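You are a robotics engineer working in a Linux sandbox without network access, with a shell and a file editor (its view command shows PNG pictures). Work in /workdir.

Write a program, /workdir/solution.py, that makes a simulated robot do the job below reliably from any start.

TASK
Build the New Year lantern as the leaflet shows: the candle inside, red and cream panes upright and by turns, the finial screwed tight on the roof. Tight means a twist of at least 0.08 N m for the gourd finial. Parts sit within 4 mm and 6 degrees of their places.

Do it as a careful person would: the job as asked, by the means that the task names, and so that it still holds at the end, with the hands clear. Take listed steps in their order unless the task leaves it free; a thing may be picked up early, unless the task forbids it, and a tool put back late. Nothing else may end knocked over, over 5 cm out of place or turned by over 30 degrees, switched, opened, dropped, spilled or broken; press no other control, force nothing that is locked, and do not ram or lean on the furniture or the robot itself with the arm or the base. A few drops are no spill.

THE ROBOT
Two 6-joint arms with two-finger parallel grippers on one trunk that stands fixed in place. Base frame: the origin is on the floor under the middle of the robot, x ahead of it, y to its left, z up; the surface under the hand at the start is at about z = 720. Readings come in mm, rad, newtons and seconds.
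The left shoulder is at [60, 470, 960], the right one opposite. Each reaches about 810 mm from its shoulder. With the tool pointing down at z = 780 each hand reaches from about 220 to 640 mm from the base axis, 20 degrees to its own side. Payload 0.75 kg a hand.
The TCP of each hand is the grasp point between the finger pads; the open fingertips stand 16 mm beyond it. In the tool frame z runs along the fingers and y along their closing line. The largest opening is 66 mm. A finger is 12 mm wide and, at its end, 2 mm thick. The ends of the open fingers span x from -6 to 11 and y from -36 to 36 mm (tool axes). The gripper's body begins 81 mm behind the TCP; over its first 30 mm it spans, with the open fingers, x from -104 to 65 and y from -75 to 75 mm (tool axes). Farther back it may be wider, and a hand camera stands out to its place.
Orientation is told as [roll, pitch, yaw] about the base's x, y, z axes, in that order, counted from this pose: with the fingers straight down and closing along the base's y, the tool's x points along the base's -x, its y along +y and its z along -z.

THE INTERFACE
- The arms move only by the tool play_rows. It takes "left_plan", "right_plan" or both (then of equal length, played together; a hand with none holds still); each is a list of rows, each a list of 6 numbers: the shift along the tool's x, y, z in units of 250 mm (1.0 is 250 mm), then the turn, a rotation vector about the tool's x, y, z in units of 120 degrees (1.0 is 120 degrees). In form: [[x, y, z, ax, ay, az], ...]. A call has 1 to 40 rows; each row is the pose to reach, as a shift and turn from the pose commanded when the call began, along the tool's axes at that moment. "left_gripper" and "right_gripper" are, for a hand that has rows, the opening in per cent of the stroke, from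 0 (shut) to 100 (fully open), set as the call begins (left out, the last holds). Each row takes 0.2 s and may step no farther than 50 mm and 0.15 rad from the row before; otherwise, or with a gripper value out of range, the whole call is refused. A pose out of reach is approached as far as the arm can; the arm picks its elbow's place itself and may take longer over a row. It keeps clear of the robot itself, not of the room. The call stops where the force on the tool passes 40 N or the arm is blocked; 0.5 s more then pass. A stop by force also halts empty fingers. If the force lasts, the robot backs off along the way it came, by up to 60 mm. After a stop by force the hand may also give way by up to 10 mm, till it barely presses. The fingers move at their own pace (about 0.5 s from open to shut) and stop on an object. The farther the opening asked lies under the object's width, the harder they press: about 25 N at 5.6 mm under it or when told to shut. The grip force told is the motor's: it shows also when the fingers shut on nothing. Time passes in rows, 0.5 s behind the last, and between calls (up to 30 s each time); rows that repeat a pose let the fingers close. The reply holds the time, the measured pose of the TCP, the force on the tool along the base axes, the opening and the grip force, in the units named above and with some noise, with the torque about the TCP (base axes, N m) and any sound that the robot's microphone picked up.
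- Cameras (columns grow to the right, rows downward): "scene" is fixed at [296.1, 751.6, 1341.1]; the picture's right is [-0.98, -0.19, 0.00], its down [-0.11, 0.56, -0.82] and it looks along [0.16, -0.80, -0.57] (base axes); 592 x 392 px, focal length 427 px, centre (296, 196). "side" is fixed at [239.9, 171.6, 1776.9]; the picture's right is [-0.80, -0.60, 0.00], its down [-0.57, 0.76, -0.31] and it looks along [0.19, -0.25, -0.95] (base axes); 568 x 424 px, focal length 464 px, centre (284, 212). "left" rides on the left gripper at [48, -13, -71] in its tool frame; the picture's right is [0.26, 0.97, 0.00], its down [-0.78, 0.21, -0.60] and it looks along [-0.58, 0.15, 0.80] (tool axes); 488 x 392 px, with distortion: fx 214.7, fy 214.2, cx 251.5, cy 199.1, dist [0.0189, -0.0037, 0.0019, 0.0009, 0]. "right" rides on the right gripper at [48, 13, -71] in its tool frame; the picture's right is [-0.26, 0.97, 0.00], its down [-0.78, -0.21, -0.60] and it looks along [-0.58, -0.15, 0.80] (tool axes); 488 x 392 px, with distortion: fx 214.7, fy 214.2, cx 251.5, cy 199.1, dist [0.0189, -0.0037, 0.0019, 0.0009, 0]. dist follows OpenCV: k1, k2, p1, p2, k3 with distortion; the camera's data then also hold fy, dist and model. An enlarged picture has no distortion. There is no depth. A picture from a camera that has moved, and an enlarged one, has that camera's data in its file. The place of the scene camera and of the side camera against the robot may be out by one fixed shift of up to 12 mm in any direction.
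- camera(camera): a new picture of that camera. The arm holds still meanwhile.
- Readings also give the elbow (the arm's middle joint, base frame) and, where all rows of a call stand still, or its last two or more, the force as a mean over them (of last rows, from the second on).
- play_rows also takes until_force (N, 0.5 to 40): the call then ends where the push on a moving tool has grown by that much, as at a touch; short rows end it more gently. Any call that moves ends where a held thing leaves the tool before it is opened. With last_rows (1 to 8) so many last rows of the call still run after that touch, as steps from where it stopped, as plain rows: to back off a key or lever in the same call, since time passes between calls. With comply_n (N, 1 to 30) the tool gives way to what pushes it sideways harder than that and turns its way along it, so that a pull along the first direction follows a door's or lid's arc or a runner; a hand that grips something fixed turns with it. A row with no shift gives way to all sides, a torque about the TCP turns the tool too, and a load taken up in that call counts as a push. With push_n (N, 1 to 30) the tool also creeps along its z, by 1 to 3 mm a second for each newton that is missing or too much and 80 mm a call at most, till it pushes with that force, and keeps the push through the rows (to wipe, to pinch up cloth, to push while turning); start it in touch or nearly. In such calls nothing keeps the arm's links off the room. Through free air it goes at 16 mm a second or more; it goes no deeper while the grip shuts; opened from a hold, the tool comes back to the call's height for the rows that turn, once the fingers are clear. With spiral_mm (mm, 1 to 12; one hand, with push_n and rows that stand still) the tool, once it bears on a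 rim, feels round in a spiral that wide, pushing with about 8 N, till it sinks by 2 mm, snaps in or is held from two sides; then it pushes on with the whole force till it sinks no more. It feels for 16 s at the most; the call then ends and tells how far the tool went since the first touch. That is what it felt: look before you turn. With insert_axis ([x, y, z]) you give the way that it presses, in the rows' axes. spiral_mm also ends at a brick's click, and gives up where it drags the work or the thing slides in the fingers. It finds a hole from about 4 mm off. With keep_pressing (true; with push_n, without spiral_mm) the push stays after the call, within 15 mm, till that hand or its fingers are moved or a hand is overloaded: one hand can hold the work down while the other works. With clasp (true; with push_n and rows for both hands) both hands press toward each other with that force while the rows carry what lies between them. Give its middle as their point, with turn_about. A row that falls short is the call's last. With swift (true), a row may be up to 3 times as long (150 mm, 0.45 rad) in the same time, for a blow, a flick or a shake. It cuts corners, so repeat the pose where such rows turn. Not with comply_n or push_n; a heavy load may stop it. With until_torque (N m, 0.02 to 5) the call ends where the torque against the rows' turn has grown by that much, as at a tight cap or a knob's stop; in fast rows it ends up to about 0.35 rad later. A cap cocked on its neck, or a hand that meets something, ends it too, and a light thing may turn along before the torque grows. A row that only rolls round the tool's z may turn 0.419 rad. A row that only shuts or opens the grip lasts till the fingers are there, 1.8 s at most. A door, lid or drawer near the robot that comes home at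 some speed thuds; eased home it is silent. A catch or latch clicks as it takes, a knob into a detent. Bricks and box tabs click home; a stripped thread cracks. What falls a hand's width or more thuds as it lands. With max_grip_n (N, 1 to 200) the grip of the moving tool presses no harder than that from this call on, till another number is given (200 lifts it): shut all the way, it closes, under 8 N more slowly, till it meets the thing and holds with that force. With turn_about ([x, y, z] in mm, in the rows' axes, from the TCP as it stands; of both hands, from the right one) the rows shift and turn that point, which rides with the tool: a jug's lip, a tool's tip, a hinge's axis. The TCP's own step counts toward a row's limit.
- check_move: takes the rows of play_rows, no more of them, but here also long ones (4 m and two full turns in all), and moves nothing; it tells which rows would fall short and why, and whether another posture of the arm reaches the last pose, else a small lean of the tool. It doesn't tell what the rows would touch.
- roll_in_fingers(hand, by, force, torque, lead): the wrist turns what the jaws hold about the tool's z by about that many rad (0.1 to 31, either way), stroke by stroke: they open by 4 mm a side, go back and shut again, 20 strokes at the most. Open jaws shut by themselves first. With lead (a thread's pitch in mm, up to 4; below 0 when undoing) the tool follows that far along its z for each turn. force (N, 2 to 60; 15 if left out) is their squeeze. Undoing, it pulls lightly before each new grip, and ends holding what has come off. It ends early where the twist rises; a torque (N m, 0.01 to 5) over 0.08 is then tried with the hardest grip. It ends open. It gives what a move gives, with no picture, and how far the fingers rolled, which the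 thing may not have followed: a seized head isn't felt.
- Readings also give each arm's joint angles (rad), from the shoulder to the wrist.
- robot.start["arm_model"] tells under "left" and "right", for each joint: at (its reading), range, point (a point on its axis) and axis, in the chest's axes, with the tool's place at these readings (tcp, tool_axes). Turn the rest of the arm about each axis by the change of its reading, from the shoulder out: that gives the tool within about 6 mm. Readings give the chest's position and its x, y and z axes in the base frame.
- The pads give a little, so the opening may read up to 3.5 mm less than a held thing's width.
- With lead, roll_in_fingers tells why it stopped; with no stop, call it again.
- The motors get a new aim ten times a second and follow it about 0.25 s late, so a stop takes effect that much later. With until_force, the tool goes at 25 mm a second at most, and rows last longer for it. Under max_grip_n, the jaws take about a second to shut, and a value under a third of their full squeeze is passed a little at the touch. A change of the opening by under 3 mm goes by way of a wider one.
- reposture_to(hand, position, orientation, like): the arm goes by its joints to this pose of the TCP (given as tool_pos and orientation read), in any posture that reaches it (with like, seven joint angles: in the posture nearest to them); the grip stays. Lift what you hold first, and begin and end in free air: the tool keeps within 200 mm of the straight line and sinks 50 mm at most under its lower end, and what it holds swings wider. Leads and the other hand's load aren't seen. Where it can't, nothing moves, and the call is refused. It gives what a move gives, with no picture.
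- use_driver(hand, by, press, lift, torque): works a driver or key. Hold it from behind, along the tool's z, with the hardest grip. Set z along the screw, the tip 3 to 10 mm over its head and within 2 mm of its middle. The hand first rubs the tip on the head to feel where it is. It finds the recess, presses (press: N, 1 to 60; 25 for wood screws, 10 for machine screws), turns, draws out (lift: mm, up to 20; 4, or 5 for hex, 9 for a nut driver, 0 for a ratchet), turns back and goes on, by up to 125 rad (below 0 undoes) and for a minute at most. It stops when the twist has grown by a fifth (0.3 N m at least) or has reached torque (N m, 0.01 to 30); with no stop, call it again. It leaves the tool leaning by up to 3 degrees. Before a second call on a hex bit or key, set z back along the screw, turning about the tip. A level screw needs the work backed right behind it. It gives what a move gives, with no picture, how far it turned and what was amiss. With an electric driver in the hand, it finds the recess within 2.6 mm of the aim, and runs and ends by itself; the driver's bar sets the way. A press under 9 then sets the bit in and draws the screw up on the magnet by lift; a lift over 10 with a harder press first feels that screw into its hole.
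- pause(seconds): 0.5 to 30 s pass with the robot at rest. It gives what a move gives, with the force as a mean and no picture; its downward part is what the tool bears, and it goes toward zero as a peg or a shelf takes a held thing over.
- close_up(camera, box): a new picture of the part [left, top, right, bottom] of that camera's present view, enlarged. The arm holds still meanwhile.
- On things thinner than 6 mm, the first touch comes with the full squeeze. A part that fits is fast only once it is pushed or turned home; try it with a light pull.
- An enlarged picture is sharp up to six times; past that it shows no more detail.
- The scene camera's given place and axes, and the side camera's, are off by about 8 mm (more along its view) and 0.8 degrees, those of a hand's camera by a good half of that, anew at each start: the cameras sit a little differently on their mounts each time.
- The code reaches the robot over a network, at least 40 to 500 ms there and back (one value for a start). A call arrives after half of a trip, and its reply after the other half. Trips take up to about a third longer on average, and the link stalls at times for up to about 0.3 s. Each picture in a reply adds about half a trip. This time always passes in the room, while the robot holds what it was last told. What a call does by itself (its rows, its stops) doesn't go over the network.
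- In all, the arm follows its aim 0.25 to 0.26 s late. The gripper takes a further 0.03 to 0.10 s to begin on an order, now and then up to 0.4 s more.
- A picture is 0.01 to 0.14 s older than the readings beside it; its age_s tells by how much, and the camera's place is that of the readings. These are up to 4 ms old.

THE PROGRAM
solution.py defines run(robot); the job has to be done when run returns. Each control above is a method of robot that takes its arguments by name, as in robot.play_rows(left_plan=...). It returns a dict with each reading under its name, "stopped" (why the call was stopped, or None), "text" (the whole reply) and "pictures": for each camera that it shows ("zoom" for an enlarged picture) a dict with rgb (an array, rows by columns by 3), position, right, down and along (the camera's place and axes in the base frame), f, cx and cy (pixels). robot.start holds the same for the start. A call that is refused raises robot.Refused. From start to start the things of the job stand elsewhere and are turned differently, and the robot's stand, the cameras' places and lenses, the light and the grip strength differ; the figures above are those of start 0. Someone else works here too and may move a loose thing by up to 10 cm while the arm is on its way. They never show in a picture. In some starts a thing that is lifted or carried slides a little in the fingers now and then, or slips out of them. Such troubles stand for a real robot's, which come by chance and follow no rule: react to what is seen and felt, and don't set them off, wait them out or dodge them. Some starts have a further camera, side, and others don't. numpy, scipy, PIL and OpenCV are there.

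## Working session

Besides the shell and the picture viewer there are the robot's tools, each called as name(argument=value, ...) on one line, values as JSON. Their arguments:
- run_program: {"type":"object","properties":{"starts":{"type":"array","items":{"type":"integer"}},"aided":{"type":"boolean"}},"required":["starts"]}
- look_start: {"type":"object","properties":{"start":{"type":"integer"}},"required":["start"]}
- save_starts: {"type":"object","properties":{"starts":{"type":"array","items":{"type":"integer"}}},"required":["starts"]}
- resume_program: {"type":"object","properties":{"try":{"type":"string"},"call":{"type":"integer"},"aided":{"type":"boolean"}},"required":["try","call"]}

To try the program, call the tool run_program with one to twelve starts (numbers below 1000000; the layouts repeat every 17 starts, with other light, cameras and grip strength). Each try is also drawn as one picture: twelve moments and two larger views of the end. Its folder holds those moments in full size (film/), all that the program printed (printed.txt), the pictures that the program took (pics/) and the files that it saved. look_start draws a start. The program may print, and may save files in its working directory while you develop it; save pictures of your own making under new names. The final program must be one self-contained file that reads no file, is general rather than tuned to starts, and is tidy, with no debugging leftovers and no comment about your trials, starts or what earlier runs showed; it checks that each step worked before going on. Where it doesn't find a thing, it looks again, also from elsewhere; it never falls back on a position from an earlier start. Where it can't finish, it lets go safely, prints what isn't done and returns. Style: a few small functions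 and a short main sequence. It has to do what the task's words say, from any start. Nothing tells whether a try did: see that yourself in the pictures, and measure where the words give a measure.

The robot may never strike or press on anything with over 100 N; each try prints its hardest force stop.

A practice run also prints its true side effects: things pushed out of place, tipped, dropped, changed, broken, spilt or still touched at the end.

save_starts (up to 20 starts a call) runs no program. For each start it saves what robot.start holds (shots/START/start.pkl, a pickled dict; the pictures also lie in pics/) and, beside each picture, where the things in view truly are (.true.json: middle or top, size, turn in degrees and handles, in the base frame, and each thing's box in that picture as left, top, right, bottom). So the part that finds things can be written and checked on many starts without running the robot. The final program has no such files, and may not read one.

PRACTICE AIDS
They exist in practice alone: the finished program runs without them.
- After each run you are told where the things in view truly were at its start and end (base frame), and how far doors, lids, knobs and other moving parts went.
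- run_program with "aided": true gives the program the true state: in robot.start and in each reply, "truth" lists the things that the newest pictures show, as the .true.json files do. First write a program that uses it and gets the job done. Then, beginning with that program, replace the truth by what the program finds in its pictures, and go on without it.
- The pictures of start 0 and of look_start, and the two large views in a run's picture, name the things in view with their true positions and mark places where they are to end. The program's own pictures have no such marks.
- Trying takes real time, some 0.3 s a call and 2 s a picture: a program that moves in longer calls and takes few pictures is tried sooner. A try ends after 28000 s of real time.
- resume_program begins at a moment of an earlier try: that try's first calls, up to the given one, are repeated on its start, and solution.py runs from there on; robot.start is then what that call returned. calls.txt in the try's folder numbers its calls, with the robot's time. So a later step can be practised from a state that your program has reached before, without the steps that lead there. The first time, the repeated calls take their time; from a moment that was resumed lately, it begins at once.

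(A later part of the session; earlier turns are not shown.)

```bash
cd /workdir; cat src/a_geometry.py src/b_parts.py
```

```text
"""Builds the New Year lantern: candle, posts, red panes, cream panes, crown, roof, finial.

Every part has a wire model that is fitted to enlarged pictures. One Kalman filter holds the
places of the parts together with the errors of the arms and cameras, so each picture both
finds a part and calibrates the hand that looks at it. Lengths are in mm, angles in rad.
"""
from collections import namedtuple
from functools import cached_property, lru_cache

import cv2
import numpy as np
from scipy.spatial import ConvexHull
from scipy.spatial.transform import Rotation

TABLE = 720.0
DEG = np.pi / 180
SIXTH = np.pi / 3
X, Y, Z = np.eye(3)


class Trouble(Exception):
    """A step did not work."""


# ---------------------------------------------------------------- poses

def spin(vector):
    return cv2.Rodrigues(np.asarray(vector, float))[0]


def rotvec(R):
    return Rotation.from_matrix(R).as_rotvec()


def pose(place=(0, 0, 0), R=np.eye(3)):
    T = np.eye(4)
    T[:3, :3], T[:3, 3] = R, place
    return T


def turned(angle, axis=Z):
    return pose(R=spin(angle * axis))


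def inv(T):
    return pose(-T[:3, :3].T @ T[:3, 3], T[:3, :3].T)


def apply(T, points):
    return np.asarray(points, float) @ T[:3, :3].T + T[:3, 3]


def nudge(step):
    return pose(step[:3], spin(step[3:]))


def between(A, B):
    """The shift and turn that lead from pose A to pose B, in A's axes."""
    D = inv(A) @ B
    return np.r_[D[:3, 3], rotvec(D[:3, :3])]


def adjoint(T):
    R = T[:3, :3]
    return np.block([[R, np.cross(T[:3, 3], R.T).T], [np.zeros((3, 3)), R]])


def raised(T, height):
    return pose(height * Z) @ T


def unit(v):
    return v / (np.linalg.norm(v, axis=-1, keepdims=True) + 1e-12)


def length(v):
    return float(np.linalg.norm(v))


def heading(v):
    return float(np.arctan2(v[1], v[0]))


def wrap(angle, period=2 * np.pi):
    return (angle + period / 2) % period - period / 2


def lean(T):
    return float(np.arccos(np.clip(T[2, 2], -1, 1)))


# ---------------------------------------------------------------- wire models

def circle(radius, z, n=32, at=(0, 0)):
    a = np.arange(n) * 2 * np.pi / n
    radius *= 1 + 0.65 * (1 - np.cos(np.pi / n)) * (n > 6)
    return np.c_[at[0] + radius * np.cos(a), at[1] + radius * np.sin(a), np.full(n, float(z))]


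def lathe(profile, n=32, at=(0, 0)):
    return np.vstack([circle(r, z, n, at) for r, z in profile])


def block(xs, ys, zs):
    return np.array([[x, y, z] for x in xs for y in ys for z in zs], float)


class Shape:
    """Convex solids, which hide what lies behind them, and sample points on their edges.

    A row holds a point, its edge's direction, the normals of the two faces that meet there,
    whether it shows as a crease, the sign of the step in brightness across it, and a weight.
    """

    def __init__(self, step=2.5):
        self.step, self.solids, self.wires, self.rows = step, [], [], np.zeros((0, 15))

    def line(self, a, b, n1, n2, crease=True, sign=0, weight=1.0):
        a, b = np.asarray(a, float), np.asarray(b, float)
        n = max(1, round(length(b - a) / self.step))
        rest = np.r_[unit(b - a), n1, n2, crease, sign, weight * length(b - a) / n / self.step]
        points = a + (np.arange(n)[:, None] + 0.5) / n * (b - a)
        self.rows = np.vstack([self.rows, np.c_[points, np.tile(rest, (n, 1))]])

    def solid(self, points, keep=lambda a, b: True, **style):
        hull = ConvexHull(points)
        middle = points.mean(0)
        radius = np.linalg.norm(points - middle, axis=1).max()
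        self.solids.append((np.unique(hull.equations.round(5), axis=0), middle, radius))
        for i, (corners, neighbours) in enumerate(zip(hull.simplices, hull.neighbors)):
            for k, j in enumerate(neighbours):
                n1, n2 = hull.equations[i, :3], hull.equations[j, :3]
                a, b = points[np.delete(corners, k)]
                if j > i and n1 @ n2 < 0.9999:
                    self.wires.append(np.linspace(a, b, 2 + int(length(b - a) / 6)))
                    if keep and keep(a, b):
                        self.line(a, b, n1, n2, n1 @ n2 < 0.8, **style)

    def mark(self, points, normal=Z, **style):
        """A closed line drawn on a face, anticlockwise; sign 1 is brighter within."""
        for a, b in zip(points, np.roll(points, -1, 0)):
            self.line(a, b, normal, normal, **style)

    @cached_property
    def cloud(self):
        """Points some 6 mm apart on all edges."""
        points = np.vstack(self.wires)
        return points[np.unique(np.round(points / 6), axis=0, return_index=True)[1]]

    @cached_property
    def ball(self):
        middle = (self.cloud.min(0) + self.cloud.max(0)) / 2
        return middle, np.linalg.norm(self.cloud - middle, axis=1).max() + 4

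    def hides(self, points, eye, grow=0.0):
        hidden, rays = np.zeros(len(points), bool), eye - points
        ways = unit(rays)

        def passing(middle, radius):
            arm = middle - points
            return (arm * arm).sum(1) - (arm * ways).sum(1) ** 2 < (radius + 2 * grow + 1) ** 2

        for planes, middle, radius in self.solids if passing(*self.ball).any() else ():
            near = np.flatnonzero(passing(middle, radius) & ~hidden)
            rate = rays[near] @ planes[:, :3].T + 1e-12
            t = -(points[near] @ planes[:, :3].T + planes[:, 3] - grow) / rate
            enter, leave = np.where(rate < 0, t, 0).max(1), np.where(rate >= 0, t, 1).min(1)
            hidden[near] = np.maximum(enter, 0) < np.minimum(leave, 1)
        return hidden

    def gap(self, other, T, far=40.0):
        """About how far the other shape, at pose T in this one's axes, keeps from it; far at most."""
        gap = far
        if length(apply(T, other.ball[0]) - self.ball[0]) < self.ball[1] + other.ball[1] + far:
            for shape, points in (self, apply(T, other.cloud)), (other, apply(inv(T), self.cloud)):
                for planes, middle, radius in shape.solids:
                    near = points[((points - middle) ** 2).sum(1) < (radius + far) ** 2]
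                    gap = (near @ planes[:, :3].T + planes[:, 3]).max(1).min(initial=gap)
        return gap


def above(z):
    return lambda a, b: max(a[2], b[2]) > z


def upright(a, b):
    return abs(a[2] - b[2]) > 0.01


# ---------------------------------------------------------------- the parts and the gripper

SOCKET = 70.0          # from the lantern's axis to a post
SLOT = 60.62           # from the lantern's axis to a pane
PAD = np.array([3.0, 0, 10])   # the middle of the finger pads in the tool's axes


def base_shape():
    s = Shape()
    s.solid(lathe([(86, 13.6), (86, 19.4)], 6))
    for k in range(6):
        corner, side = turned(k * SIXTH), turned((k + 0.5) * SIXTH)
        s.solid(apply(corner, lathe([(8.34, 19.4), (8.34, 38)], 24, (SOCKET, 0))), above(20))
        s.mark(apply(corner, circle(4.11, 38, 16, (SOCKET, 0))), sign=-1, weight=2)
        for wall in (SLOT - 6.89, SLOT + 3.89):
            s.solid(apply(side, block([wall, wall + 3], [-25.1, 25.1], [19.4, 34.44])),
                    lambda a, b: min(a[2], b[2]) > 20, weight=0.5)
    s.mark(circle(23.22, 26.8), sign=1)
    s.mark(circle(19.75, 26.8), sign=-1)
    return s


def candle_shape():
    s = Shape(2)
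    s.solid(lathe([(19, 0), (19, 52.5)]))
    s.solid(lathe([(1.8, 52.5), (4.65, 59.2), (0.6, 73)], 12), upright, weight=2)
    return s


def post_shape():
    s = Shape(2)
    for end in pose(), pose((0, 0, 144), spin(np.pi * X)):
        for profile in [(1.9, 0), (3.76, 4.5), (3.76, 17)], [(6.2, 17), (6.2, 25), (5, 27)]:
            level = apply(end, profile[0][1] * Z)[2]
            s.solid(apply(end, lathe(profile, 16)), lambda a, b: upright(a, b) or abs(a[2] - level) < 0.01)
        s.solid(apply(end, lathe([(5, 27), (6.14, 30), (5.42, 33)], 16)), upright)
    s.solid(lathe([(5.42, 33), (5.42, 111)], 16), upright, weight=0.6)
    return s


def pane_shape(coins):
    s = Shape()
    s.solid(block([-2.5, 2.5], [-24.85, 24.85], [0, 124]))
    for face in (turned(way) @ pose((2.5, 0, 0), np.c_[Y, Z, X]) for way in (0, np.pi)):
        frames = [(21.6, 16, 120, 1)] + [(18.65, 20.4, 116.8, 1), (17.6, 21.5, 115.7, -1)] * coins
        for y, low, high, sign in frames:
            corners = [[-y, low, 0], [y, low, 0], [y, high, 0], [-y, high, 0]]
            s.mark(apply(face, corners), face[:3, 2], sign=sign, weight=0.6 if coins else 1)
        for radius, z in [(8.7, 95), (12.5, 71.5), (8.7, 48.1)] * coins:
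            s.mark(apply(face, circle(radius, 0, 24, (0, z))), face[:3, 2], sign=1)
    return s


def crown_shape():
    s = Shape()
    for k in range(6):
        corner, side = turned(k * SIXTH), turned((k + 0.5) * SIXTH)
        s.solid(apply(corner, lathe([(9.2, 0), (9.2, 18)], 24, (SOCKET, 0))))
        s.mark(apply(corner, circle(5, 18, 16, (SOCKET, 0))), sign=-1, weight=2)
        tab = np.vstack([block([78], [-2.7, 2.7], [3, 12.4]), block([92.2], [-2.7, 2.7], [7.3, 16.7])])
        s.solid(apply(corner, tab), weight=0.4)
        s.solid(apply(side, block([SLOT - 5.9, SLOT + 5.9], [-29, 29], [1.3, 17.8])), lambda a, b: length(a - b) > 20)
    return s


def roof_shape():
    s = Shape()
    tiers = [(88, 13), (57.5, 22.8), (34.7, 35.1), (14, 54.8)]
    s.solid(lathe([(60, 0), (60, 13)], 6), None)
    s.mark(circle(*tiers[0], 6))
    for low, high in zip(tiers, tiers[1:]):
        s.solid(lathe([low, high], 6), None)
        for k in range(6):
            for way in -1, 1:
                rib = apply(turned(k * SIXTH), [[r, 0.77 * way, z + 1] for r, z in (low, high)])
                s.line(*rib[::way], Z, Z, sign=1, weight=0.5)
    s.solid(lathe([(11.7, 54.8), (11.7, 68.6)], 24), above(56), weight=2)
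    s.solid(lathe([(3, 68.6), (3, 80), (2, 81)], 12), above(70), weight=2)
    return s


def finial_shape():
    s = Shape(1.5)
    s.solid(lathe([(12.3, 0), (12.3, 17.7), (6.3, 24.7)], 24))
    s.solid(lathe([(6.3, 24.7), (8.1, 31.5), (1.5, 37.5)], 16), upright)
    return s


@lru_cache(None)
def gripper_shape(opening, camera_side=0):
    """The hand in the tool's axes; with a camera_side (1 or -1), the camera's case too."""
    s = Shape(2)
    for way in -1, 1:
        def finger(points):
            return (points + [0, opening / 2, 0]) * [1, way, 1]
        wedge = np.vstack([block([-1.8, 8.2], [-0.1, 1.55], [15.45]), block([-22.2, 18.6], [5.75, 27], [-39.4])])
        s.solid(finger(wedge), above(0), sign=-1)
        knuckle = [block([-22, 22], [6, 28], [-39.4]), block([-27, 33], [7, 30], [-47, -66]), block([-24, 24], [9, 40], [-95])]
        s.solid(finger(np.vstack(knuckle)), None)
    s.solid(np.vstack([block([-26, 22], [-75, 75], [-81, -105]), block([-35, 30], [-25, 25], [-81, -215])]), None)
    s.solid(block([-104, -35], [-23, 23], [-88, -132]), None)
    if camera_side:
        s.solid(block([30, 65], [2 * camera_side, 26 * camera_side], [-68, -94]), None)
    return s


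def solid_shape(points):
    s = Shape()
    s.solid(points, None)
    return s
```

```bash
cd /workdir; cat src/e_arm.py
```

```text
# ---------------------------------------------------------------- the arms

UPPER, FORE, HAND = 305.9, 300.0, 200.0
DOWN = turned(np.pi, Y)


def forward(q):
    """The tool's pose in the shoulder's axes, and each joint's axis and a point on it."""
    R, point, axes, points = np.eye(3), np.zeros(3), [], []
    for angle, axis, link in zip(q, (Z, Y, Y, Z, Y, Z), (0, UPPER, FORE, 0, HAND, 0)):
        axes.append(R @ axis)
        points.append(point)
        R = R @ spin(angle * axis)
        point = point + link * R[:, 2]
    return pose(point, R), np.array(axes), np.array(points)


def inverse(T):
    """The joint angles, elbow up, for a tool pose in the shoulder's axes."""
    wrist = T[:3, 3] - HAND * T[:3, 2]
    bend = np.arccos(np.clip((wrist @ wrist - UPPER ** 2 - FORE ** 2) / (2 * UPPER * FORE), -1, 1))
    rise = np.arctan2(length(wrist[:2]), wrist[2]) - np.arctan2(FORE * np.sin(bend), UPPER + FORE * np.cos(bend))
    M = (spin(heading(wrist) * Z) @ spin((rise + bend) * Y)).T @ T[:3, :3]
    way = 1 if M[0, 2] >= 0 else -1
    return np.array([heading(wrist), rise, bend, np.arctan2(way * M[1, 2], way * M[0, 2]),
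                     way * np.arccos(np.clip(M[2, 2], -1, 1)), np.arctan2(way * M[2, 1], -way * M[2, 0])])


def strain(q):
    """0 for an easy posture, growing toward the limits of the joints, infinite beyond them."""
    if not (0.25 < q[2] < 2.6 and abs(q[3]) < 1.3 and 0.15 < q[4] < 2.08 and abs(q[5]) < 2.7):
        return np.inf
    return 4 * max(0.85 - q[2], 0) + 10 * max(0.5 - q[2], 0) + 2 * max(0.5 - q[4], 0) + 0.2 * abs(q[3]) + 0.2 * abs(q[5])


def eased(n):
    t = np.arange(1, n + 1) / n
    return t * t * (3 - 2 * t)


class Links:
    """The arm from shoulder to tool, with the errors of its joints: offsets, and sag under its weight."""

    def __init__(self, known, stand):
        self.stand, self.slot = stand, known.enrol(self, 12)
        self.errors, self.read = np.zeros(12), np.zeros(6)
        known.P[self.slot, self.slot] = np.diag(np.repeat([0.03, 0.008], 6) ** 2)

    def absorb(self, step):
        self.errors += step

    @staticmethod
    def load(q):
        T, axes, points = forward(q)
        return -np.cross(axes, apply(T, -130 * Z) - points)[:, 2] / [400, 400, 300, 70, 70, 70]

    def true(self, read):
        return read + self.errors[:6] + self.errors[6:] * self.load(read)

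    def reading(self, q):
        return q - self.errors[:6] - self.errors[6:] * self.load(q - self.errors[:6])

    def locate(self):
        (S, J), (T, axes, points) = self.stand.locate(), forward(self.true(self.read))
        joints = np.vstack([(np.cross(axes, T[:3, 3] - points) @ T[:3, :3]).T, (axes @ T[:3, :3]).T])
        J = adjoint(inv(T)) @ J
        J[:, self.slot] = np.c_[joints, joints * self.load(self.read)]
        return S @ T, J

    @property
    def pose(self):
        return self.stand.pose @ forward(self.true(self.read))[0]


class Arm:
    """Brings the true tool to a pose, leading each soft joint by what its friction holds it back."""
    SLOP = doubt(0.45, 0.12)
    HEAVY = np.array([0, 1, 1, 0, 0, 0])
    SAG, PLAY = np.array([[0, 20.2, 7.2, 3.3, 3.3, 0], [2.3, 16.5, 6.5, 2.6, 3.5, 2.5]]) / 1e3

    def __init__(self, robot, known, side):
        self.robot, self.known, self.side, self.held = robot, known, side, None
        self.sign = 1 if side == 'left' else -1
        self.shoulder = pose(robot.start['chest position'] + np.array(robot.start['arm_model'][side]['point'][1]))
        self.links = Links(known, Frame(known, None, self.shoulder, doubt(1.0, 0.2)))
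        self.hand = Frame(known, self.links, pose(), self.SLOP)
        self.take(robot.start)
        self.mount = inv(self.told) @ View(robot.start['pictures'][side], side).told
        self.camera = Frame(known, self.hand, self.mount, doubt(4.0, 0.5))
        self.sag, self.play, self.command = self.SAG, self.PLAY, self.told

    def take(self, reply):
        self.reply, self.width = reply, reply[self.side + '_grip_width']
        turn = Rotation.from_euler('xyz', reply[self.side + '_orientation']).as_matrix()
        self.note(pose(reply[self.side + '_tool_pos'], turn) @ DOWN)

    def note(self, told):
        """Takes in the tool's pose as read; the slop wanders the more, the farther the tool has gone."""
        before, self.told = self.links.pose, told
        self.links.read = inverse(inv(self.shoulder) @ told)
        gone = between(before, self.links.pose)
        keep = np.exp(-(length(gone[:3]) + 200 * length(gone[3:])) / 250)
        self.hand.T = nudge(keep * between(pose(), self.hand.T))
        self.known.P[self.hand.slot] *= keep
        self.known.P[:, self.hand.slot] *= keep
        self.hand.blur(self.SLOP * np.sqrt(1 - keep ** 2))

    @property
    def pose(self):
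        return self.hand.pose

    def joints(self, T):
        return inverse(inv(self.links.stand.T) @ T @ inv(self.hand.T))

    def tool(self, q):
        return self.links.stand.T @ forward(q)[0] @ self.hand.T

    def radial(self, point, tilt=0.0, turn=0.0):
        """The tool at a point, its fingers leaning away from the shoulder by tilt."""
        return pose(point) @ turned(heading(point - self.shoulder[:3, 3]) + turn) @ turned(np.pi - tilt, Y)

    def shape(self, opening=None, case=True):
        return gripper_shape(round(self.width if opening is None else opening), -self.sign * case)

    def anchor(self):
        """Makes the commanded pose known again, which rows count from."""
        self.command = self.shoulder @ forward(self.links.read - self.sag * Links.load(self.links.read))[0]
        angles = Rotation.from_matrix((self.command @ inv(DOWN))[:3, :3]).as_euler('xyz')
        self.take(self.robot.reposture_to(hand=self.side, position=self.command[:3, 3].tolist(), orientation=angles.tolist(),
                                          like=list(self.reply[self.side + '_joint angles'])))

    def send(self, commands, opening=None, **options):
        """Plays commanded poses as rows; tells why the robot stopped, if it did."""
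        steps, last = [], self.command
        for T in commands:
            gone = between(last, T)
            n = 1 + int(max(length(gone[:3]) / 46, length(gone[3:]) / 0.14))
            steps += [last @ nudge(gone * (i + 1) / n) for i in range(n)]
            last = T
        if opening is not None:
            options[self.side + '_gripper'] = float(np.clip(opening / 0.66, 0, 100))
        while steps:
            rows = [between(self.command, T) for T in steps[:40]]
            rows = rows[:next((i for i, row in enumerate(rows) if length(row[3:]) > 2.8), 40)]
            plan = (np.array(rows) / np.repeat([250, 120 * DEG], 3)).tolist()
            self.take(self.robot.play_rows(**{self.side + '_plan': plan}, **options))
            if self.reply['stopped']:
                self.command = self.told
                return self.reply['stopped']
            self.command, steps = steps[len(rows) - 1], steps[len(rows):]

    def follow(self, path, opening=None, free=True, **options):
        """Goes through these true joint angles, one a row. In free air it learns the joints' lag.

        A joint is led while it moves and let go at the end, or it would creep on.
        """
        last, way, commands = self.links.read, np.zeros(6), []
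        for q in path:
            q, load = self.links.reading(q), Links.load(q)
            moving = np.abs(q - last) > 5e-4
            way, last = np.where(moving, np.sign(q - last), way), np.where(moving, q, last)
            rest = q - self.sag * load
            commands.append(rest + way * self.play * np.where(self.HEAVY, load, 1))
        commands += [commands[-1], rest]
        stopped = self.send([self.shoulder @ forward(q)[0] for q in commands], opening, **options)
        if free and not stopped:
            miss = 0.1 * np.clip(self.links.read - q, -0.005, 0.005) * abs(way) * self.HEAVY
            self.sag = np.clip(self.sag + miss, 0.7 * self.SAG, 1.3 * self.SAG)
            self.play = np.clip(self.play - way * miss, 0.7 * self.PLAY, 1.3 * self.PLAY)
        return stopped

    def line(self, A, B, step=25.0):
        gone = between(A, B)
        n = 2 + int(1.5 * max(length(gone[:3]), 300 * length(gone[3:])) / step)
        return [self.joints(A @ nudge(gone * t)) for t in eased(n)]

    def arc(self, A, B, step=40.0):
        a, b = self.joints(A), self.joints(B)
        n = 2 + int(1.5 * np.abs((b - a) * [550, 550, 400, 250, 300, 300]).max() / step)
        return [a + (b - a) * t for t in eased(n)]

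    def glide(self, T, step=10.0, **options):
        return self.follow(self.line(self.pose, T, step), **options)

    def roll(self, angle, step=0.4, **options):
        """Turns the wrist alone; tells why it stopped early, if it did."""
        turns = np.linspace(0, angle, 2 + int(abs(angle) / step))[1:]
        plan = np.outer(turns / (120 * DEG), [0, 0, 0, 0, 0, 1]).tolist()
        before = self.links.read[5]
        self.take(self.robot.play_rows(**{self.side + '_plan': plan}, **options))
        self.command = self.command @ turned(self.links.read[5] - before if self.reply['stopped'] else angle)
        return self.reply['stopped']

    def grip(self, opening, **options):
        return self.send([self.command] * 3, opening, **options)

    def picture(self, box=(0, 0, 488, 392)):
        view = View(self.robot.close_up(camera=self.side, box=[int(v) for v in box])['pictures']['zoom'], self.camera)
        self.note(view.told @ inv(self.mount))
        return view
```

```bash
cd /workdir; cat src/h_job.py
```

```text
# ---------------------------------------------------------------- taking and setting down

LOOKOUTS = {'base': [(450, 0, 740), (330, 0, 740)],
            'candle': [(590, 300, 730), (540, 200, 730), (620, 400, 730)],
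            'post': [(450, 290, 790), (450, 210, 790), (450, 390, 790)],
            'red pane': [(470, -315, 780), (470, -240, 780), (470, -400, 780)],
            'roof': [(600, -340, 750), (620, -220, 750)],
            'finial': [(660, 220, 730), (660, 100, 730), (680, 340, 730)]}
LOOKOUTS.update({'crown': LOOKOUTS['candle'], 'cream pane': LOOKOUTS['red pane']})


class Hands(Cell):
    """Takes things and sets them in, steering by what the cameras see."""

    def find(self, arm, kinds, points=()):
        """Looks round, from one direction after another, till no thing of these kinds is missing."""
        for tilt, turn in (25, 0), (25, 30), (25, -30), (8, 0):
            for point in [*points, *LOOKOUTS[kinds[0].name]]:
                if not self.missing(*kinds):
                    return
                self.view(arm, np.array(point, float), 340, tilt, turn)
                self.search(arm, kinds)
        if self.missing(*kinds):
            raise Trouble('the %s was not found' % self.missing(*kinds)[0].kind.name)

    def find_again(self, arm, thing):
        """Looks for a thing that is not where it was expected."""
        thing.found = False
        self.find(arm, [thing.kind], [(*thing.pose[:2, 3], TABLE + 30)])

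    def settle(self, arm, host, target, near, tries=4, free=True):
        """Brings the hand, or what it holds, near a pose in the host's axes, going by the readings."""
        moving = arm.held or arm.hand
        for attempt in range(tries):
            if within(host.pose @ target, moving.pose, near * (1 + attempt / 8)):
                break
            if arm.glide(host.pose @ target @ inv(moving.pose) @ arm.pose, free=free):
                arm.anchor()
                break

    def steer(self, arm, host, target, watch, near):
        """Settles and looks by turns, till a look confirms the pose."""
        for attempt in range(5):
            self.settle(arm, host, target, near * (1 + attempt / 8 if attempt else 3))
            if not watch():
                return False
            if within(host.pose @ target, (arm.held or arm.hand).pose, near * (1.2 + attempt / 6)):
                return True
        return False

    def plan_grasp(self, arm, thing, goals, rise, grasps):
        """The easiest grasp, in the thing's axes, that also lets it be set down at one of the goals."""
        best, opening = (np.inf, None), thing.kind.opening
        for G in grasps:
            ways = [S @ G for S in thing.alike()]
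            cost, i = self.choose(arm, [thing.pose @ way for way in ways], 50, opening, thing)
            if cost < best[0]:
                cost += self.choose(arm, [goal @ way for goal in goals for way in ways], rise, opening, thing)[0]
                best = min(best, (cost, ways[i]), key=lambda plan: plan[0])
        if best[0] == np.inf:
            raise Trouble('the %s is out of reach' % thing.kind.name)
        return best

    def take(self, arm, thing, goals, rise, lift=45.0, grasps=None):
        kind = thing.kind
        for _ in range(5):
            G = self.plan_grasp(arm, thing, goals, rise, grasps or kind.grasps)[1]
            self.travel(arm, thing.pose @ raised(G, clear_of(thing, G)), kind.opening)
            thing.blur(doubt([1, 1, 0.2], [kind.askew / 2] * 2 + [1.0 * (kind.turns < ROUND)]))
            if not self.look(arm, thing):
                self.find_again(arm, thing)
                continue
            if self.steer(arm, thing, G, lambda: self.look(arm, thing), doubt([1.5, 1.0, 1.5], 1.5)):
                arm.grip(0)
                if abs(arm.width + 1 - kind.width) < 3 and self.lift(arm, thing, G, lift):
                    return
            self.let_go(arm, thing)
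        raise Trouble('the %s could not be taken' % kind.name)

    def lift(self, arm, thing, G, height):
        """Lifts the thing between the shut fingers and sees how it lies in them."""
        thing.put(arm.hand, inv(G), doubt(0.15, 0.2))
        arm.held, thing.rack = thing, None
        self.loosen(arm, 1.5)
        arm.glide(raised(arm.pose, height))
        return self.see_held(arm)

    def see_held(self, arm):
        """Whether a look finds the held thing, also if it has slid far."""
        if self.look(arm, arm.held):
            return True
        self.loosen(arm, 6)
        return bool(self.look(arm, arm.held))

    def let_go(self, arm, thing):
        arm.grip(thing.kind.opening)
        if arm.held:
            arm.held = None
            thing.hang(None)
        arm.glide(raised(arm.pose, clear_of(thing, inv(thing.pose) @ arm.pose)))

    def set_down(self, arm, goals):
        """Stands the held thing on the table, at the easiest of these places."""
        thing = arm.held
        goals = [goal @ S for goal in goals for S in thing.alike()]
        _, i = self.choose(arm, [goal @ inv(thing.T) for goal in goals], 40, thing.kind.opening)
        if i is None:
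            raise Trouble('there is no place for the %s' % thing.kind.name)
        self.travel(arm, raised(goals[i], 40) @ inv(thing.T))
        self.see_held(arm)
        arm.glide(raised(goals[i], 6) @ inv(thing.T))
        arm.glide(raised(goals[i], -1.5) @ inv(thing.T), 4, free=False)
        self.let_go(arm, thing)
        thing.expect(goals[i], 3, 0)

    def watch(self, arm, host):
        """Finds the held thing and its host with both cameras, casting about more widely if need be."""
        for _ in range(3):
            seen = self.look(arm, arm.held, host) + self.look(self.other(arm), arm.held, host, wide=True)
            if arm.held not in seen:
                self.loosen(arm, 5)
            elif host not in seen:
                self.base.blur(doubt([6, 6, 0], [0, 0, 3]))
            else:
                return True
        raise Trouble('the %s is not where it should be' % (host if arm.held in seen else arm.held).kind.name)

    def bring(self, arm, host, seat):
        """Carries the held thing to just over its seat; gives the seat, turned as suits the arm."""
        thing, (depth, _, rise) = arm.held, WAY_IN[arm.held.kind.name]
        seats = [seat @ S for S in thing.alike()]
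        _, i = self.choose(arm, [host.pose @ S @ inv(thing.T) for S in seats], rise, thing.kind.opening)
        if i is None:
            raise Trouble('the place for the %s is out of reach' % thing.kind.name)
        self.travel(arm, host.pose @ raised(seats[i], rise) @ inv(thing.T))
        self.watch(arm, host)
        if rise > depth + 15:
            self.settle(arm, host, raised(seats[i], rise - 3), doubt([2.0, 2.0, 5], 1.5))
            arm.glide(host.pose @ raised(seats[i], depth + 10) @ inv(thing.T))
        return seats[i]

    def set_in(self, arm, host, seat):
        """Lowers the held thing into its seat."""
        depth, slack, _ = WAY_IN[arm.held.kind.name]
        for _ in range(4):
            self.steer(arm, host, raised(seat, depth + 4), lambda: self.watch(arm, host), doubt([slack / 2] * 2 + [2.5], 1.0))
            if self.lower(arm, host, seat, depth):
                return self.settle(arm, host, raised(seat, 1), doubt([1.2, 1.2, 4], 1.5), 2, free=False)
            arm.glide(host.pose @ raised(seat, depth + 12) @ inv(arm.held.T))
            self.loosen(arm, 2)
            host.blur(doubt([0.5, 0.5, 0], [0, 0, 0.3]))
            self.watch(arm, host)
        raise Trouble('the %s does not go in' % arm.held.kind.name)

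    def lower(self, arm, host, seat, depth):
        """Goes down in stages for as long as the held thing follows; tells whether it got home."""
        for height in [depth - 7] * (depth > 10) + [0]:
            if arm.glide(host.pose @ raised(seat, height) @ inv(arm.held.T), 4, free=False):
                arm.anchor()
            if between(host.pose @ seat, arm.held.pose)[2] > height + 3.5:
                return False
        return True

    def leave(self, arm, thing, host, seat):
        """Lets go of a thing in its seat; tells whether it is seen to sit well there."""
        arm.held = None
        thing.put(host, seat, doubt([0.7, 0.7, 1.0], [1.5, 1.5, 0.7]))
        self.let_go(arm, thing)
        self.base.blur(doubt([0.3, 0.3, 0], [0, 0, 0.2]))
        seen = self.look(arm, thing, host) + self.look(self.other(arm), thing, host, wide=True)
        return thing in seen and sits(thing, seat)


def within(A, B, near):
    return (np.abs(between(A, B)) < near).all()


def sits(thing, seat):
    """Whether a thing's foot and middle are near their places, and it stands upright."""
    points = [0 * Z, thing.shape.ball[0][2] * Z]
    return np.linalg.norm(apply(thing.T, points) - apply(seat, points), axis=1).max() < 3.2 and lean(thing.T) < 4.5 * DEG


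def clear_of(thing, G):
    """How far to rise from grasp G till the fingertips are well over the thing."""
    return thing.shape.cloud[:, 2].max() + 25 - apply(G, PAD)[2]


# ---------------------------------------------------------------- the steps

SITE = np.array([275.0, -60, TABLE])   # where both arms reach all round the lantern


class Job(Hands):
    def __init__(self, robot):
        super().__init__(robot)
        self.base, self.candle, self.crown, self.roof, self.finial = self.all(BASE, CANDLE, CROWN, ROOF, FINIAL)

    def get_ready(self):
        """Calibrates each hand on its fingers and on the base, and finds the parts."""
        for arm in self.arms:
            arm.anchor()
            self.look_at_fingers(arm)
        for arm in self.right, self.left:
            self.travel(arm, self.home(arm))
        trays = {self.right: [[RED, CREAM], [ROOF]], self.left: [[POST], [CANDLE, CROWN]]}
        for arm in self.right, self.left:
            self.travel(arm, arm.radial(np.array([300, 160 * arm.sign, 1000.0]), 22 * DEG))
            self.look(arm, self.base) if self.base.found else self.search(arm, [BASE])
            self.find(arm, [BASE])
            for distance, tilt, turn in (330, 45, -25), (300, 20, 30):
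                self.view(arm, self.base.pose[:3, 3], distance, tilt, turn)
                self.look(arm, self.base)
            for kinds in trays[arm]:
                self.find(arm, kinds)
            self.travel(arm, self.home(arm))

    def draw_base_near(self):
        for _ in range(3):
            if length(self.base.pose[:2, 3] - SITE[:2]) < 15:
                return
            arm, goals = self.right, [pose(SITE, self.base.pose[:3, :3]) @ turned(a * DEG) for a in range(-30, 31, 10)]
            self.take(arm, self.base, goals[3:4], 30, lift=3)
            goal = min(goals, key=lambda goal: strain(arm.joints(goal @ inv(self.base.T))))
            arm.glide(raised(goal, 3) @ inv(self.base.T), 16)
            arm.glide(goal @ inv(self.base.T))
            self.let_go(arm, self.base)
            self.base.expect(goal, 4, 3)
            self.view(arm, SITE, 280)
            if not self.look(arm, self.base):
                self.find_again(arm, self.base)
        raise Trouble('the base could not be drawn near')

    def observe(self, arm, height):
        self.view(arm, self.base.pose[:3, 3] + height * Z, 360, 48)

    def fit_in(self, arm, thing, host, seat):
        for _ in range(3):
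            self.take(arm, thing, [host.pose @ seat], WAY_IN[thing.kind.name].rise)
            place = self.bring(arm, host, seat)
            self.set_in(arm, host, place)
            if self.leave(arm, thing, host, place):
                return
        raise Trouble('the %s does not sit well' % thing.kind.name)

    def fill(self, arm, kind, seats):
        """Fits the parts of a kind into the base: the seats far from the arm first, and the parts near the base."""
        for seat in sorted(seats, key=lambda seat: -length((self.base.pose @ seat)[:2, 3] - arm.shoulder[:2, 3])):
            if not any(t.parent is self.base and length((t.T - seat)[:2, 3]) < 10 for t in self.all(kind)):
                part = min((t for t in self.all(kind) if t.parent is None), key=lambda t: 2 * t.pose[0, 3] + abs(t.pose[1, 3]))
                self.fit_in(arm, part, self.base, seat)

    def put_candle(self):
        self.observe(self.right, 40)
        self.fit_in(self.left, self.candle, self.base, pose(20.2 * Z))

    def put_posts(self):
        self.fill(self.left, POST, [turned(k * SIXTH) @ pose((SOCKET, 0, 21)) for k in range(6)])

    def put_panes(self):
        self.observe(self.left, 70)
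        slots = [turned((k + 0.5) * SIXTH) @ pose((SLOT, 0, 20)) for k in range(6)]
        self.fill(self.right, RED, slots[::2])
        self.fill(self.right, CREAM, slots[1::2])

    def put_crown(self):
        self.observe(self.right, 130)
        self.fit_in(self.left, self.crown, self.base, pose(148 * Z))

    def put_roof(self):
        self.observe(self.left, 150)
        self.fit_in(self.right, self.roof, self.crown, pose(9 * Z))

    def fetch_finial(self):
        """Brings the finial to where the right hand can take it from straight above."""
        self.travel(self.right, self.home(self.right))
        self.find(self.left, [FINIAL])
        spots = [pose((x, y, TABLE)) for x, y in ((440, -60), (455, -85), (425, -110))]
        self.take(self.left, self.finial, spots, 40)
        self.set_down(self.left, spots)

    def start_finial(self):
        self.observe(self.left, 200)
        arm, seat = self.right, pose(77 * Z)
        self.take(arm, self.finial, [self.roof.pose @ seat], 20, grasps=FROM_ABOVE)
        seat = self.bring(arm, self.roof, seat)
        self.steer(arm, self.roof, raised(seat, 7), lambda: self.watch(arm, self.roof), doubt([0.6, 0.6, 2], 0.7))
        return seat
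```

```bash
cd /workdir; cat src/f_look.py src/g_moves.py
```

```text
# ---------------------------------------------------------------- the things of the job

def grasp(point, tilt, yaw=0.0):
    """The tool's pose in a thing's axes, with the pads at this point; angles in degrees."""
    return pose(point) @ turned(yaw * DEG) @ turned(np.pi - tilt * DEG, Y) @ pose(-PAD)


# turns: how many turns about its axis look alike; skin: points that show its tint; floor: how high over
# the table it waits; askew: by how many degrees it may lean there; rack: what hides its foot there.
Kind = namedtuple('Kind', 'name shape turns tint skin floor askew rack width opening grasps')
ROUND = 24
RACK = solid_shape(block([-10, 10], [-28, 28], [-5, 15.5]))
BASE = Kind('base', base_shape(), 6, 'red', circle(38, 19, 12), 0, 0.2, None, 13.8, 28,
            [grasp((5, y, 30), tilt) for y in (-SLOT, SLOT) for tilt in (25, 35)])
CANDLE = Kind('candle', candle_shape(), ROUND, 'pale', lathe([(10, 25), (10, 45)], 4), 5, 0.4, None, 38, 58,
              [grasp((0, 0, 40), tilt) for tilt in (20, 30)])
POST = Kind('post', post_shape(), ROUND, 'red', block([0], [0], range(40, 130, 15)), 6, 0.6, RACK, 11, 25,
            [grasp((0, 0, 113), tilt) for tilt in (25, 30)])
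RED = Kind('red pane', pane_shape(True), 2, 'red', block([0], [-17, 17], [75, 90, 105]), 5, 2.5, RACK, 5, 22,
           [grasp((0, 0, 106), tilt, 90) for tilt in (0, 12, -12, 25, -25)])
CREAM = RED._replace(name='cream pane', shape=pane_shape(False), tint='pale')
CROWN = Kind('crown', crown_shape(), 6, 'red', circle(63, 9, 12), 13, 4, None, 11.8, 28,
             [grasp((4, y, 10), tilt) for y in (-SLOT, SLOT) for tilt in (22, 30)])
ROOF = Kind('roof', roof_shape(), 6, 'red', circle(40, 28, 12), 5, 1, None, 23.4, 40,
            [grasp((0, 0, 63), tilt, yaw) for tilt in (5, 15, 22) for yaw in (0, 20, 40)])
FINIAL = Kind('finial', finial_shape(), ROUND, 'gold', lathe([(5, 6), (5, 16)], 4), 3, 0.5, None, 24.6, 42,
              [grasp((0, 0, 11), tilt) for tilt in (30, 38, 44, 49)])
# depth: how deep a kind's seat is; slack: from how far off it finds it; rise: from how high it comes down.
Way = namedtuple('Way', 'depth slack rise')
WAY_IN = {'candle': Way(7, 1.6, 22), 'post': Way(17, 1.8, 32), 'red pane': Way(18, 1.6, 156), 'cream pane': Way(18, 1.6, 156),
          'crown': Way(17, 2.5, 32), 'roof': Way(9, 2.0, 24), 'finial': Way(4, 1.2, 19)}
FROM_ABOVE = [grasp((-PAD[0], 0, 10), 0)]   # the finial on the axis about which the wrist rolls


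class Thing(Frame):
    def __init__(self, known, kind):
        super().__init__(known, None, pose(), doubt(0, 0))
        self.kind, self.shape, self.found, self.rack = kind, kind.shape, False, None

    def expect(self, T, shift, turn):
        """Sets it standing about there."""
        askew = self.kind.askew
        self.put(None, T, doubt([shift, shift, 1.0 if self.kind is BASE else 3.0], [askew, askew, turn]))

    def alike(self):
        return [turned(k * 2 * np.pi / self.kind.turns) for k in range(self.kind.turns)]


def model_noise(shape, T):
    """How far a fit may be off for the model's own errors: most along the line of sight."""
    middle, size = shape.ball
    sight = inv(T)[:3, 3] - middle
    A = adjoint(pose(middle)) * doubt(0.12, 8 / size)
    depth = np.r_[sight * 0.22 / size, 0, 0, 0]
    return A @ A.T + np.outer(depth, depth)


class Scene:
    """The arms and the things, and what the hand cameras tell of them."""
    GOOD = 0.45

    def __init__(self, robot):
        self.robot, self.known = robot, Filter()
        self.left, self.right = self.arms = [Arm(robot, self.known, side) for side in ('left', 'right')]
        kinds = [BASE, CANDLE] + 6 * [POST] + 3 * [RED] + 3 * [CREAM] + [CROWN, ROOF, FINIAL]
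        self.things = [Thing(self.known, kind) for kind in kinds]

    def all(self, *kinds):
        return [thing for thing in self.things if thing.kind.name in [kind.name for kind in kinds]]

    def other(self, arm):
        return self.right if arm is self.left else self.left

    def blockers(self, arm, thing=None):
        """What may hide a thing from this arm's camera, in the camera's axes."""
        eye, other = inv(arm.camera.pose), self.other(arm)
        bodies = [(arm.shape(case=False), arm.pose, 0.8), (other.shape(), other.pose, 2.0)]
        bodies += [(t.shape, t.pose, 0.3) for t in self.things if t.found and t is not thing]
        bodies += [(thing.rack, thing.pose, 0.0)] if thing and thing.rack else []
        return [(shape, eye @ T, grow) for shape, T, grow in bodies]

    def zoom(self, arm, *things):
        """An enlarged picture of where the things are expected; None if that is out of view."""
        corners, full = [], np.array([488, 392])
        for thing in things:
            T, _, spread = self.known.relate(arm.camera, thing)
            points = apply(T, thing.shape.cloud)
            uv = [251, 199] + 216 * points[:, :2] / np.maximum(points[:, 2:], 1)
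            uv = uv[((uv > 0) & (uv < full)).all(1)]
            stray = np.sqrt(np.trace(spread[:3, :3]) + np.trace(spread[3:, 3:]) * thing.shape.ball[1] ** 2)
            margin = 6 + 216 * stray / np.linalg.norm(points, axis=1).mean()
            corners += [uv.min(0) - margin, uv.max(0) + margin] if len(uv) > 10 else []
        if not corners:
            return None
        low, high = np.clip([np.min(corners, 0), np.max(corners, 0)], 0, full)
        size = full * max(((high - low) / full).max(), 0.2)
        corner = np.clip((low + high - size) / 2, 0, full - size)
        return arm.picture(np.r_[corner, corner + size])

    def measure(self, arm, view, thing, least=GOOD):
        """Fits the thing in a picture and, if that fits well, learns from it. Gives the score."""
        T, _, spread = self.known.relate(arm.camera, thing)
        noise = model_noise(thing.shape, T)
        found, score, info = track(view, thing.shape, T, spread + noise, self.blockers(arm, thing))
        if score >= least:
            self.known.correct(arm.camera, thing, found, info, noise)
        return score

    def look(self, arm, thing, *beside, wide=False):
        """Lists which are seen, of a thing and those beside it; wide makes room for them in the picture."""
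        view = self.zoom(arm, thing, *beside[:wide * len(beside)])
        return [t for t in (*beside, thing) if view and self.measure(arm, view, t) >= self.GOOD]

    def look_at_fingers(self, arm):
        """Finds how the camera sits on the hand."""
        view, noise = arm.picture(), np.diag(doubt(0.2, 0.3) ** 2)
        T, _, spread = self.known.relate(arm.camera, arm.hand)
        found, score, info = track(view, arm.shape(case=False), T, spread + noise, ())
        if score >= self.GOOD:
            self.known.correct(arm.camera, arm.hand, found, info, noise)
        return score >= self.GOOD

    def guesses(self, arm, view, kind):
        """Poses on the table where the picture has a kind's tint and outline, the likeliest first."""
        eye, blockers, best = inv(arm.camera.pose), self.blockers(arm), []
        grid = np.mgrid[190:850:2.5, -560:560:2.5, :1].reshape(3, -1).T + (TABLE + kind.floor) * Z
        grid = grid[view.shows(apply(eye, grid + kind.shape.ball[0])) & (apply(eye, grid)[:, 2] < 600)]
        grid = grid[view.tint(kind.tint, apply(eye, grid[:, None] + kind.skin)).mean(1) > 0.5]
        yaws = {ROUND: [0], 6: range(0, 60, 5), 2: [0]}[kind.turns]
        patch = (grid[:, :2] // 35) @ [1000, 1]
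        for spots in (grid[patch == p] for p in np.unique(patch)):
            scored = []
            for T in (pose(spots.mean(0)) @ turned(yaw * DEG) for yaw in yaws):
                hiding = blockers + ([(kind.rack, eye @ T, 0.0)] if kind.rack else [])
                line = Outline(view, kind.shape, eye @ T, hiding, 1 + len(kind.shape.rows) // 300)
                if line.amount > kind.shape.ball[1] * 2:
                    steps = np.c_[apply(inv(T), spots), 0 * spots]
                    scores = sweep(view, line, eye @ T, steps, 2 if kind.shape.ball[1] > 85 else 1)
                    scored.append((scores.max(), T @ nudge(steps[scores.argmax()])))
            best += sorted(scored, key=lambda guess: -guess[0])[:1]
        return sorted(best, key=lambda guess: -guess[0])

    def confirm(self, arm, thing, T):
        """Looks closely whether the thing stands about there, and takes it in if so."""
        thing.rack = thing.kind.rack
        thing.put(arm.camera, inv(arm.camera.pose) @ T, doubt([4, 4, 2], [thing.kind.askew + 0.4] * 2 + [3]))
        view = self.zoom(arm, thing)
        if view is None:
            return False
        start, _, spread = self.known.relate(arm.camera, thing)
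        start, score, _ = track(view, thing.shape, start, spread, self.blockers(arm, thing))
        if score < self.GOOD or view.tint(thing.kind.tint, apply(start, thing.kind.skin)).mean() < 0.5:
            return False
        thing.expect(T, 40, 20 * (thing.kind.turns < ROUND))
        T, _, spread = self.known.relate(arm.camera, thing)
        noise = model_noise(thing.shape, start)
        found, score, info = fit(view, thing.shape, start, T, spread + noise, self.blockers(arm, thing))
        thing.found = score >= self.GOOD + 0.05
        if thing.found:
            self.known.correct(arm.camera, thing, found, info, noise)
        return thing.found

    def taken(self, arm, kind, T):
        """Whether things already found stand there, or in front of it."""
        skin, eye = apply(T, kind.skin), arm.camera.pose[:3, 3]
        hidden = np.zeros(len(skin), bool)
        for t in (t for t in self.things if t.found):
            hidden |= t.shape.hides(apply(inv(t.pose), skin), apply(inv(t.pose), eye), 2.0)
        return hidden.mean() > 0.45

    def search(self, arm, kinds):
        """Looks for the missing things of these kinds from where the hand is, near ones first."""
        view, eye, misses = arm.picture(), arm.camera.pose[:3, 3], 0
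        guesses = [(score - length(T[:3, 3] - eye) / 400, kind, T) for kind in kinds if self.missing(kind)
                   for score, T in self.guesses(arm, view, kind) if score > 0.35]
        for _, kind, T in sorted(guesses, key=lambda guess: -guess[0]):
            if misses < 4 and self.missing(kind) and not self.taken(arm, kind, T):
                misses += not self.confirm(arm, self.missing(kind)[0], T)

    def missing(self, *kinds):
        return [thing for thing in self.all(*kinds) if not thing.found]


# ---------------------------------------------------------------- getting about

LIMB = solid_shape(lathe([(40, -20), (40, FORE)], 8))
TRUNK = solid_shape(block([40, 165], [-420, 420], [TABLE, 835]))


class Cell(Scene):
    """Moves the arms so that they keep clear of the things and of each other."""

    def bodies(self, arm, T, opening=None):
        q = arm.joints(T)
        forearm = arm.links.stand.T @ pose(forward(q)[2][2], spin(q[0] * Z) @ spin((q[1] + q[2]) * Y))
        return [(arm.shape(opening), T), (LIMB, forearm)]

    def clearance(self, arm, T, opening=None, ignore=None, loaded=False):
        other = self.other(arm)
        own = self.bodies(arm, T, opening) + ([(arm.held.shape, T @ arm.held.T)] if loaded and arm.held else [])
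        rest = [(t.shape, t.pose, 0) for t in self.things if t.found and t is not arm.held and t is not ignore]
        rest += [(shape, P, 15) for shape, P in self.bodies(other, other.pose) + [(TRUNK, pose())]]
        gap = min(shape.gap(obstacle, inv(S) @ P) - margin for shape, S in own for obstacle, P, margin in rest)
        if loaded:
            gap = min([gap] + [apply(S, shape.cloud)[:, 2].min() - TABLE - 20 for shape, S in own])
        return gap

    def choose(self, arm, poses, rise=0.0, opening=None, ignore=None, room=15.0, extra=None):
        """The cost and index of the easiest of these tool poses that keeps clear, also when raised."""
        costs = [max(strain(arm.joints(T)), strain(arm.joints(raised(T, rise)))) for T in poses]
        costs, best = np.array(costs) + (0 if extra is None else extra), (np.inf, None)
        for i in np.argsort(costs):
            if costs[i] >= best[0]:
                break
            gap = self.clearance(arm, poses[i], opening, ignore)
            cost = costs[i] + 1.5 * max(1 - gap / room, 0)
            if gap > room / 8 and cost < best[0]:
                best = cost, i
        return best

    def home(self, arm):
        return arm.radial(np.array([300, 380 * arm.sign, 1030.0]), 25 * DEG)

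    def routes(self, arm, A, B):
        top, home = max(A[2, 3], B[2, 3]), self.home(arm)
        yield arm.arc(A, B)
        for via in [], [home]:
            for rise in 0, 35, 70, 110, 160:
                vias = [raised(A, top + rise - A[2, 3])] + via + [raised(B, top + rise - B[2, 3])]
                for k in 0, -1:
                    while strain(arm.joints(vias[k])) == np.inf and vias[k][2, 3] > (A, B)[k][2, 3] + 10:
                        vias[k] = raised(vias[k], -10)
                legs = [arm.arc(a, b) for a, b in zip(vias, vias[1:])]
                yield arm.line(A, vias[0]) + sum(legs, []) + arm.line(vias[-1], B)

    def travel(self, arm, B, opening=None):
        """Takes the first route to B that has room, or the roomiest."""
        A, best = arm.pose, (-np.inf, None)
        wide = max(arm.width, opening or 0)
        wanted = min(14, *(self.clearance(arm, T, wide, loaded=True) - 3 for T in (A, B)))
        for path in self.routes(arm, A, B):
            gap, last = np.inf, A
            for T in (arm.tool(q) for q in path):
                gone = between(last, T)
                if gap > best[0] and length(gone[:3]) + 150 * length(gone[3:]) > 15:
                    gap, last = min(gap, self.clearance(arm, T, wide, loaded=True)), T
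            best = max(best, (gap, path), key=lambda route: route[0])
            if gap >= wanted:
                break
        if best[0] < min(wanted, 2):
            raise Trouble('no free way for the %s arm' % arm.side)
        stopped = arm.follow(best[1], opening)
        if arm.held:
            self.loosen(arm, 2)
        if stopped:
            arm.anchor()
            raise Trouble('the %s arm was stopped on its way' % arm.side)

    def loosen(self, arm, amount):
        """Allows for a held thing having slid in the fingers."""
        arm.held.blur(amount * doubt([1.0, 0.12, 1.0], [0.25, 1.5, 0.4]), pose(PAD))

    def vantage(self, arm, point, distance, tilt=30, turn=0):
        """The tool's pose that shows a point just beyond the fingertips; angles in degrees."""
        T = arm.radial(point, tilt * DEG, turn * DEG)
        return T @ pose(-apply(arm.camera.T, distance * unit(np.array([0, -0.45, 1]))))

    def view(self, arm, point, distance, tilt=30, turn=0, room=30.0):
        """Goes to look at a point, as nearly as it can from this distance and direction."""
        ways = [(d, t, a) for d in (0, 30, 60, 100) for t in (0, -12, 12, 24) for a in (0, -20, 20, -40, 40)]
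        poses = [self.vantage(arm, point, distance + d, tilt + t, turn + a) for d, t, a in ways]
        _, i = self.choose(arm, poses, 0, 66, room=room, extra=np.abs(ways) @ [0.006, 0.015, 0.01])
        if i is None:
            raise Trouble('no place to look from')
        self.travel(arm, poses[i], None if arm.held else 66)
```

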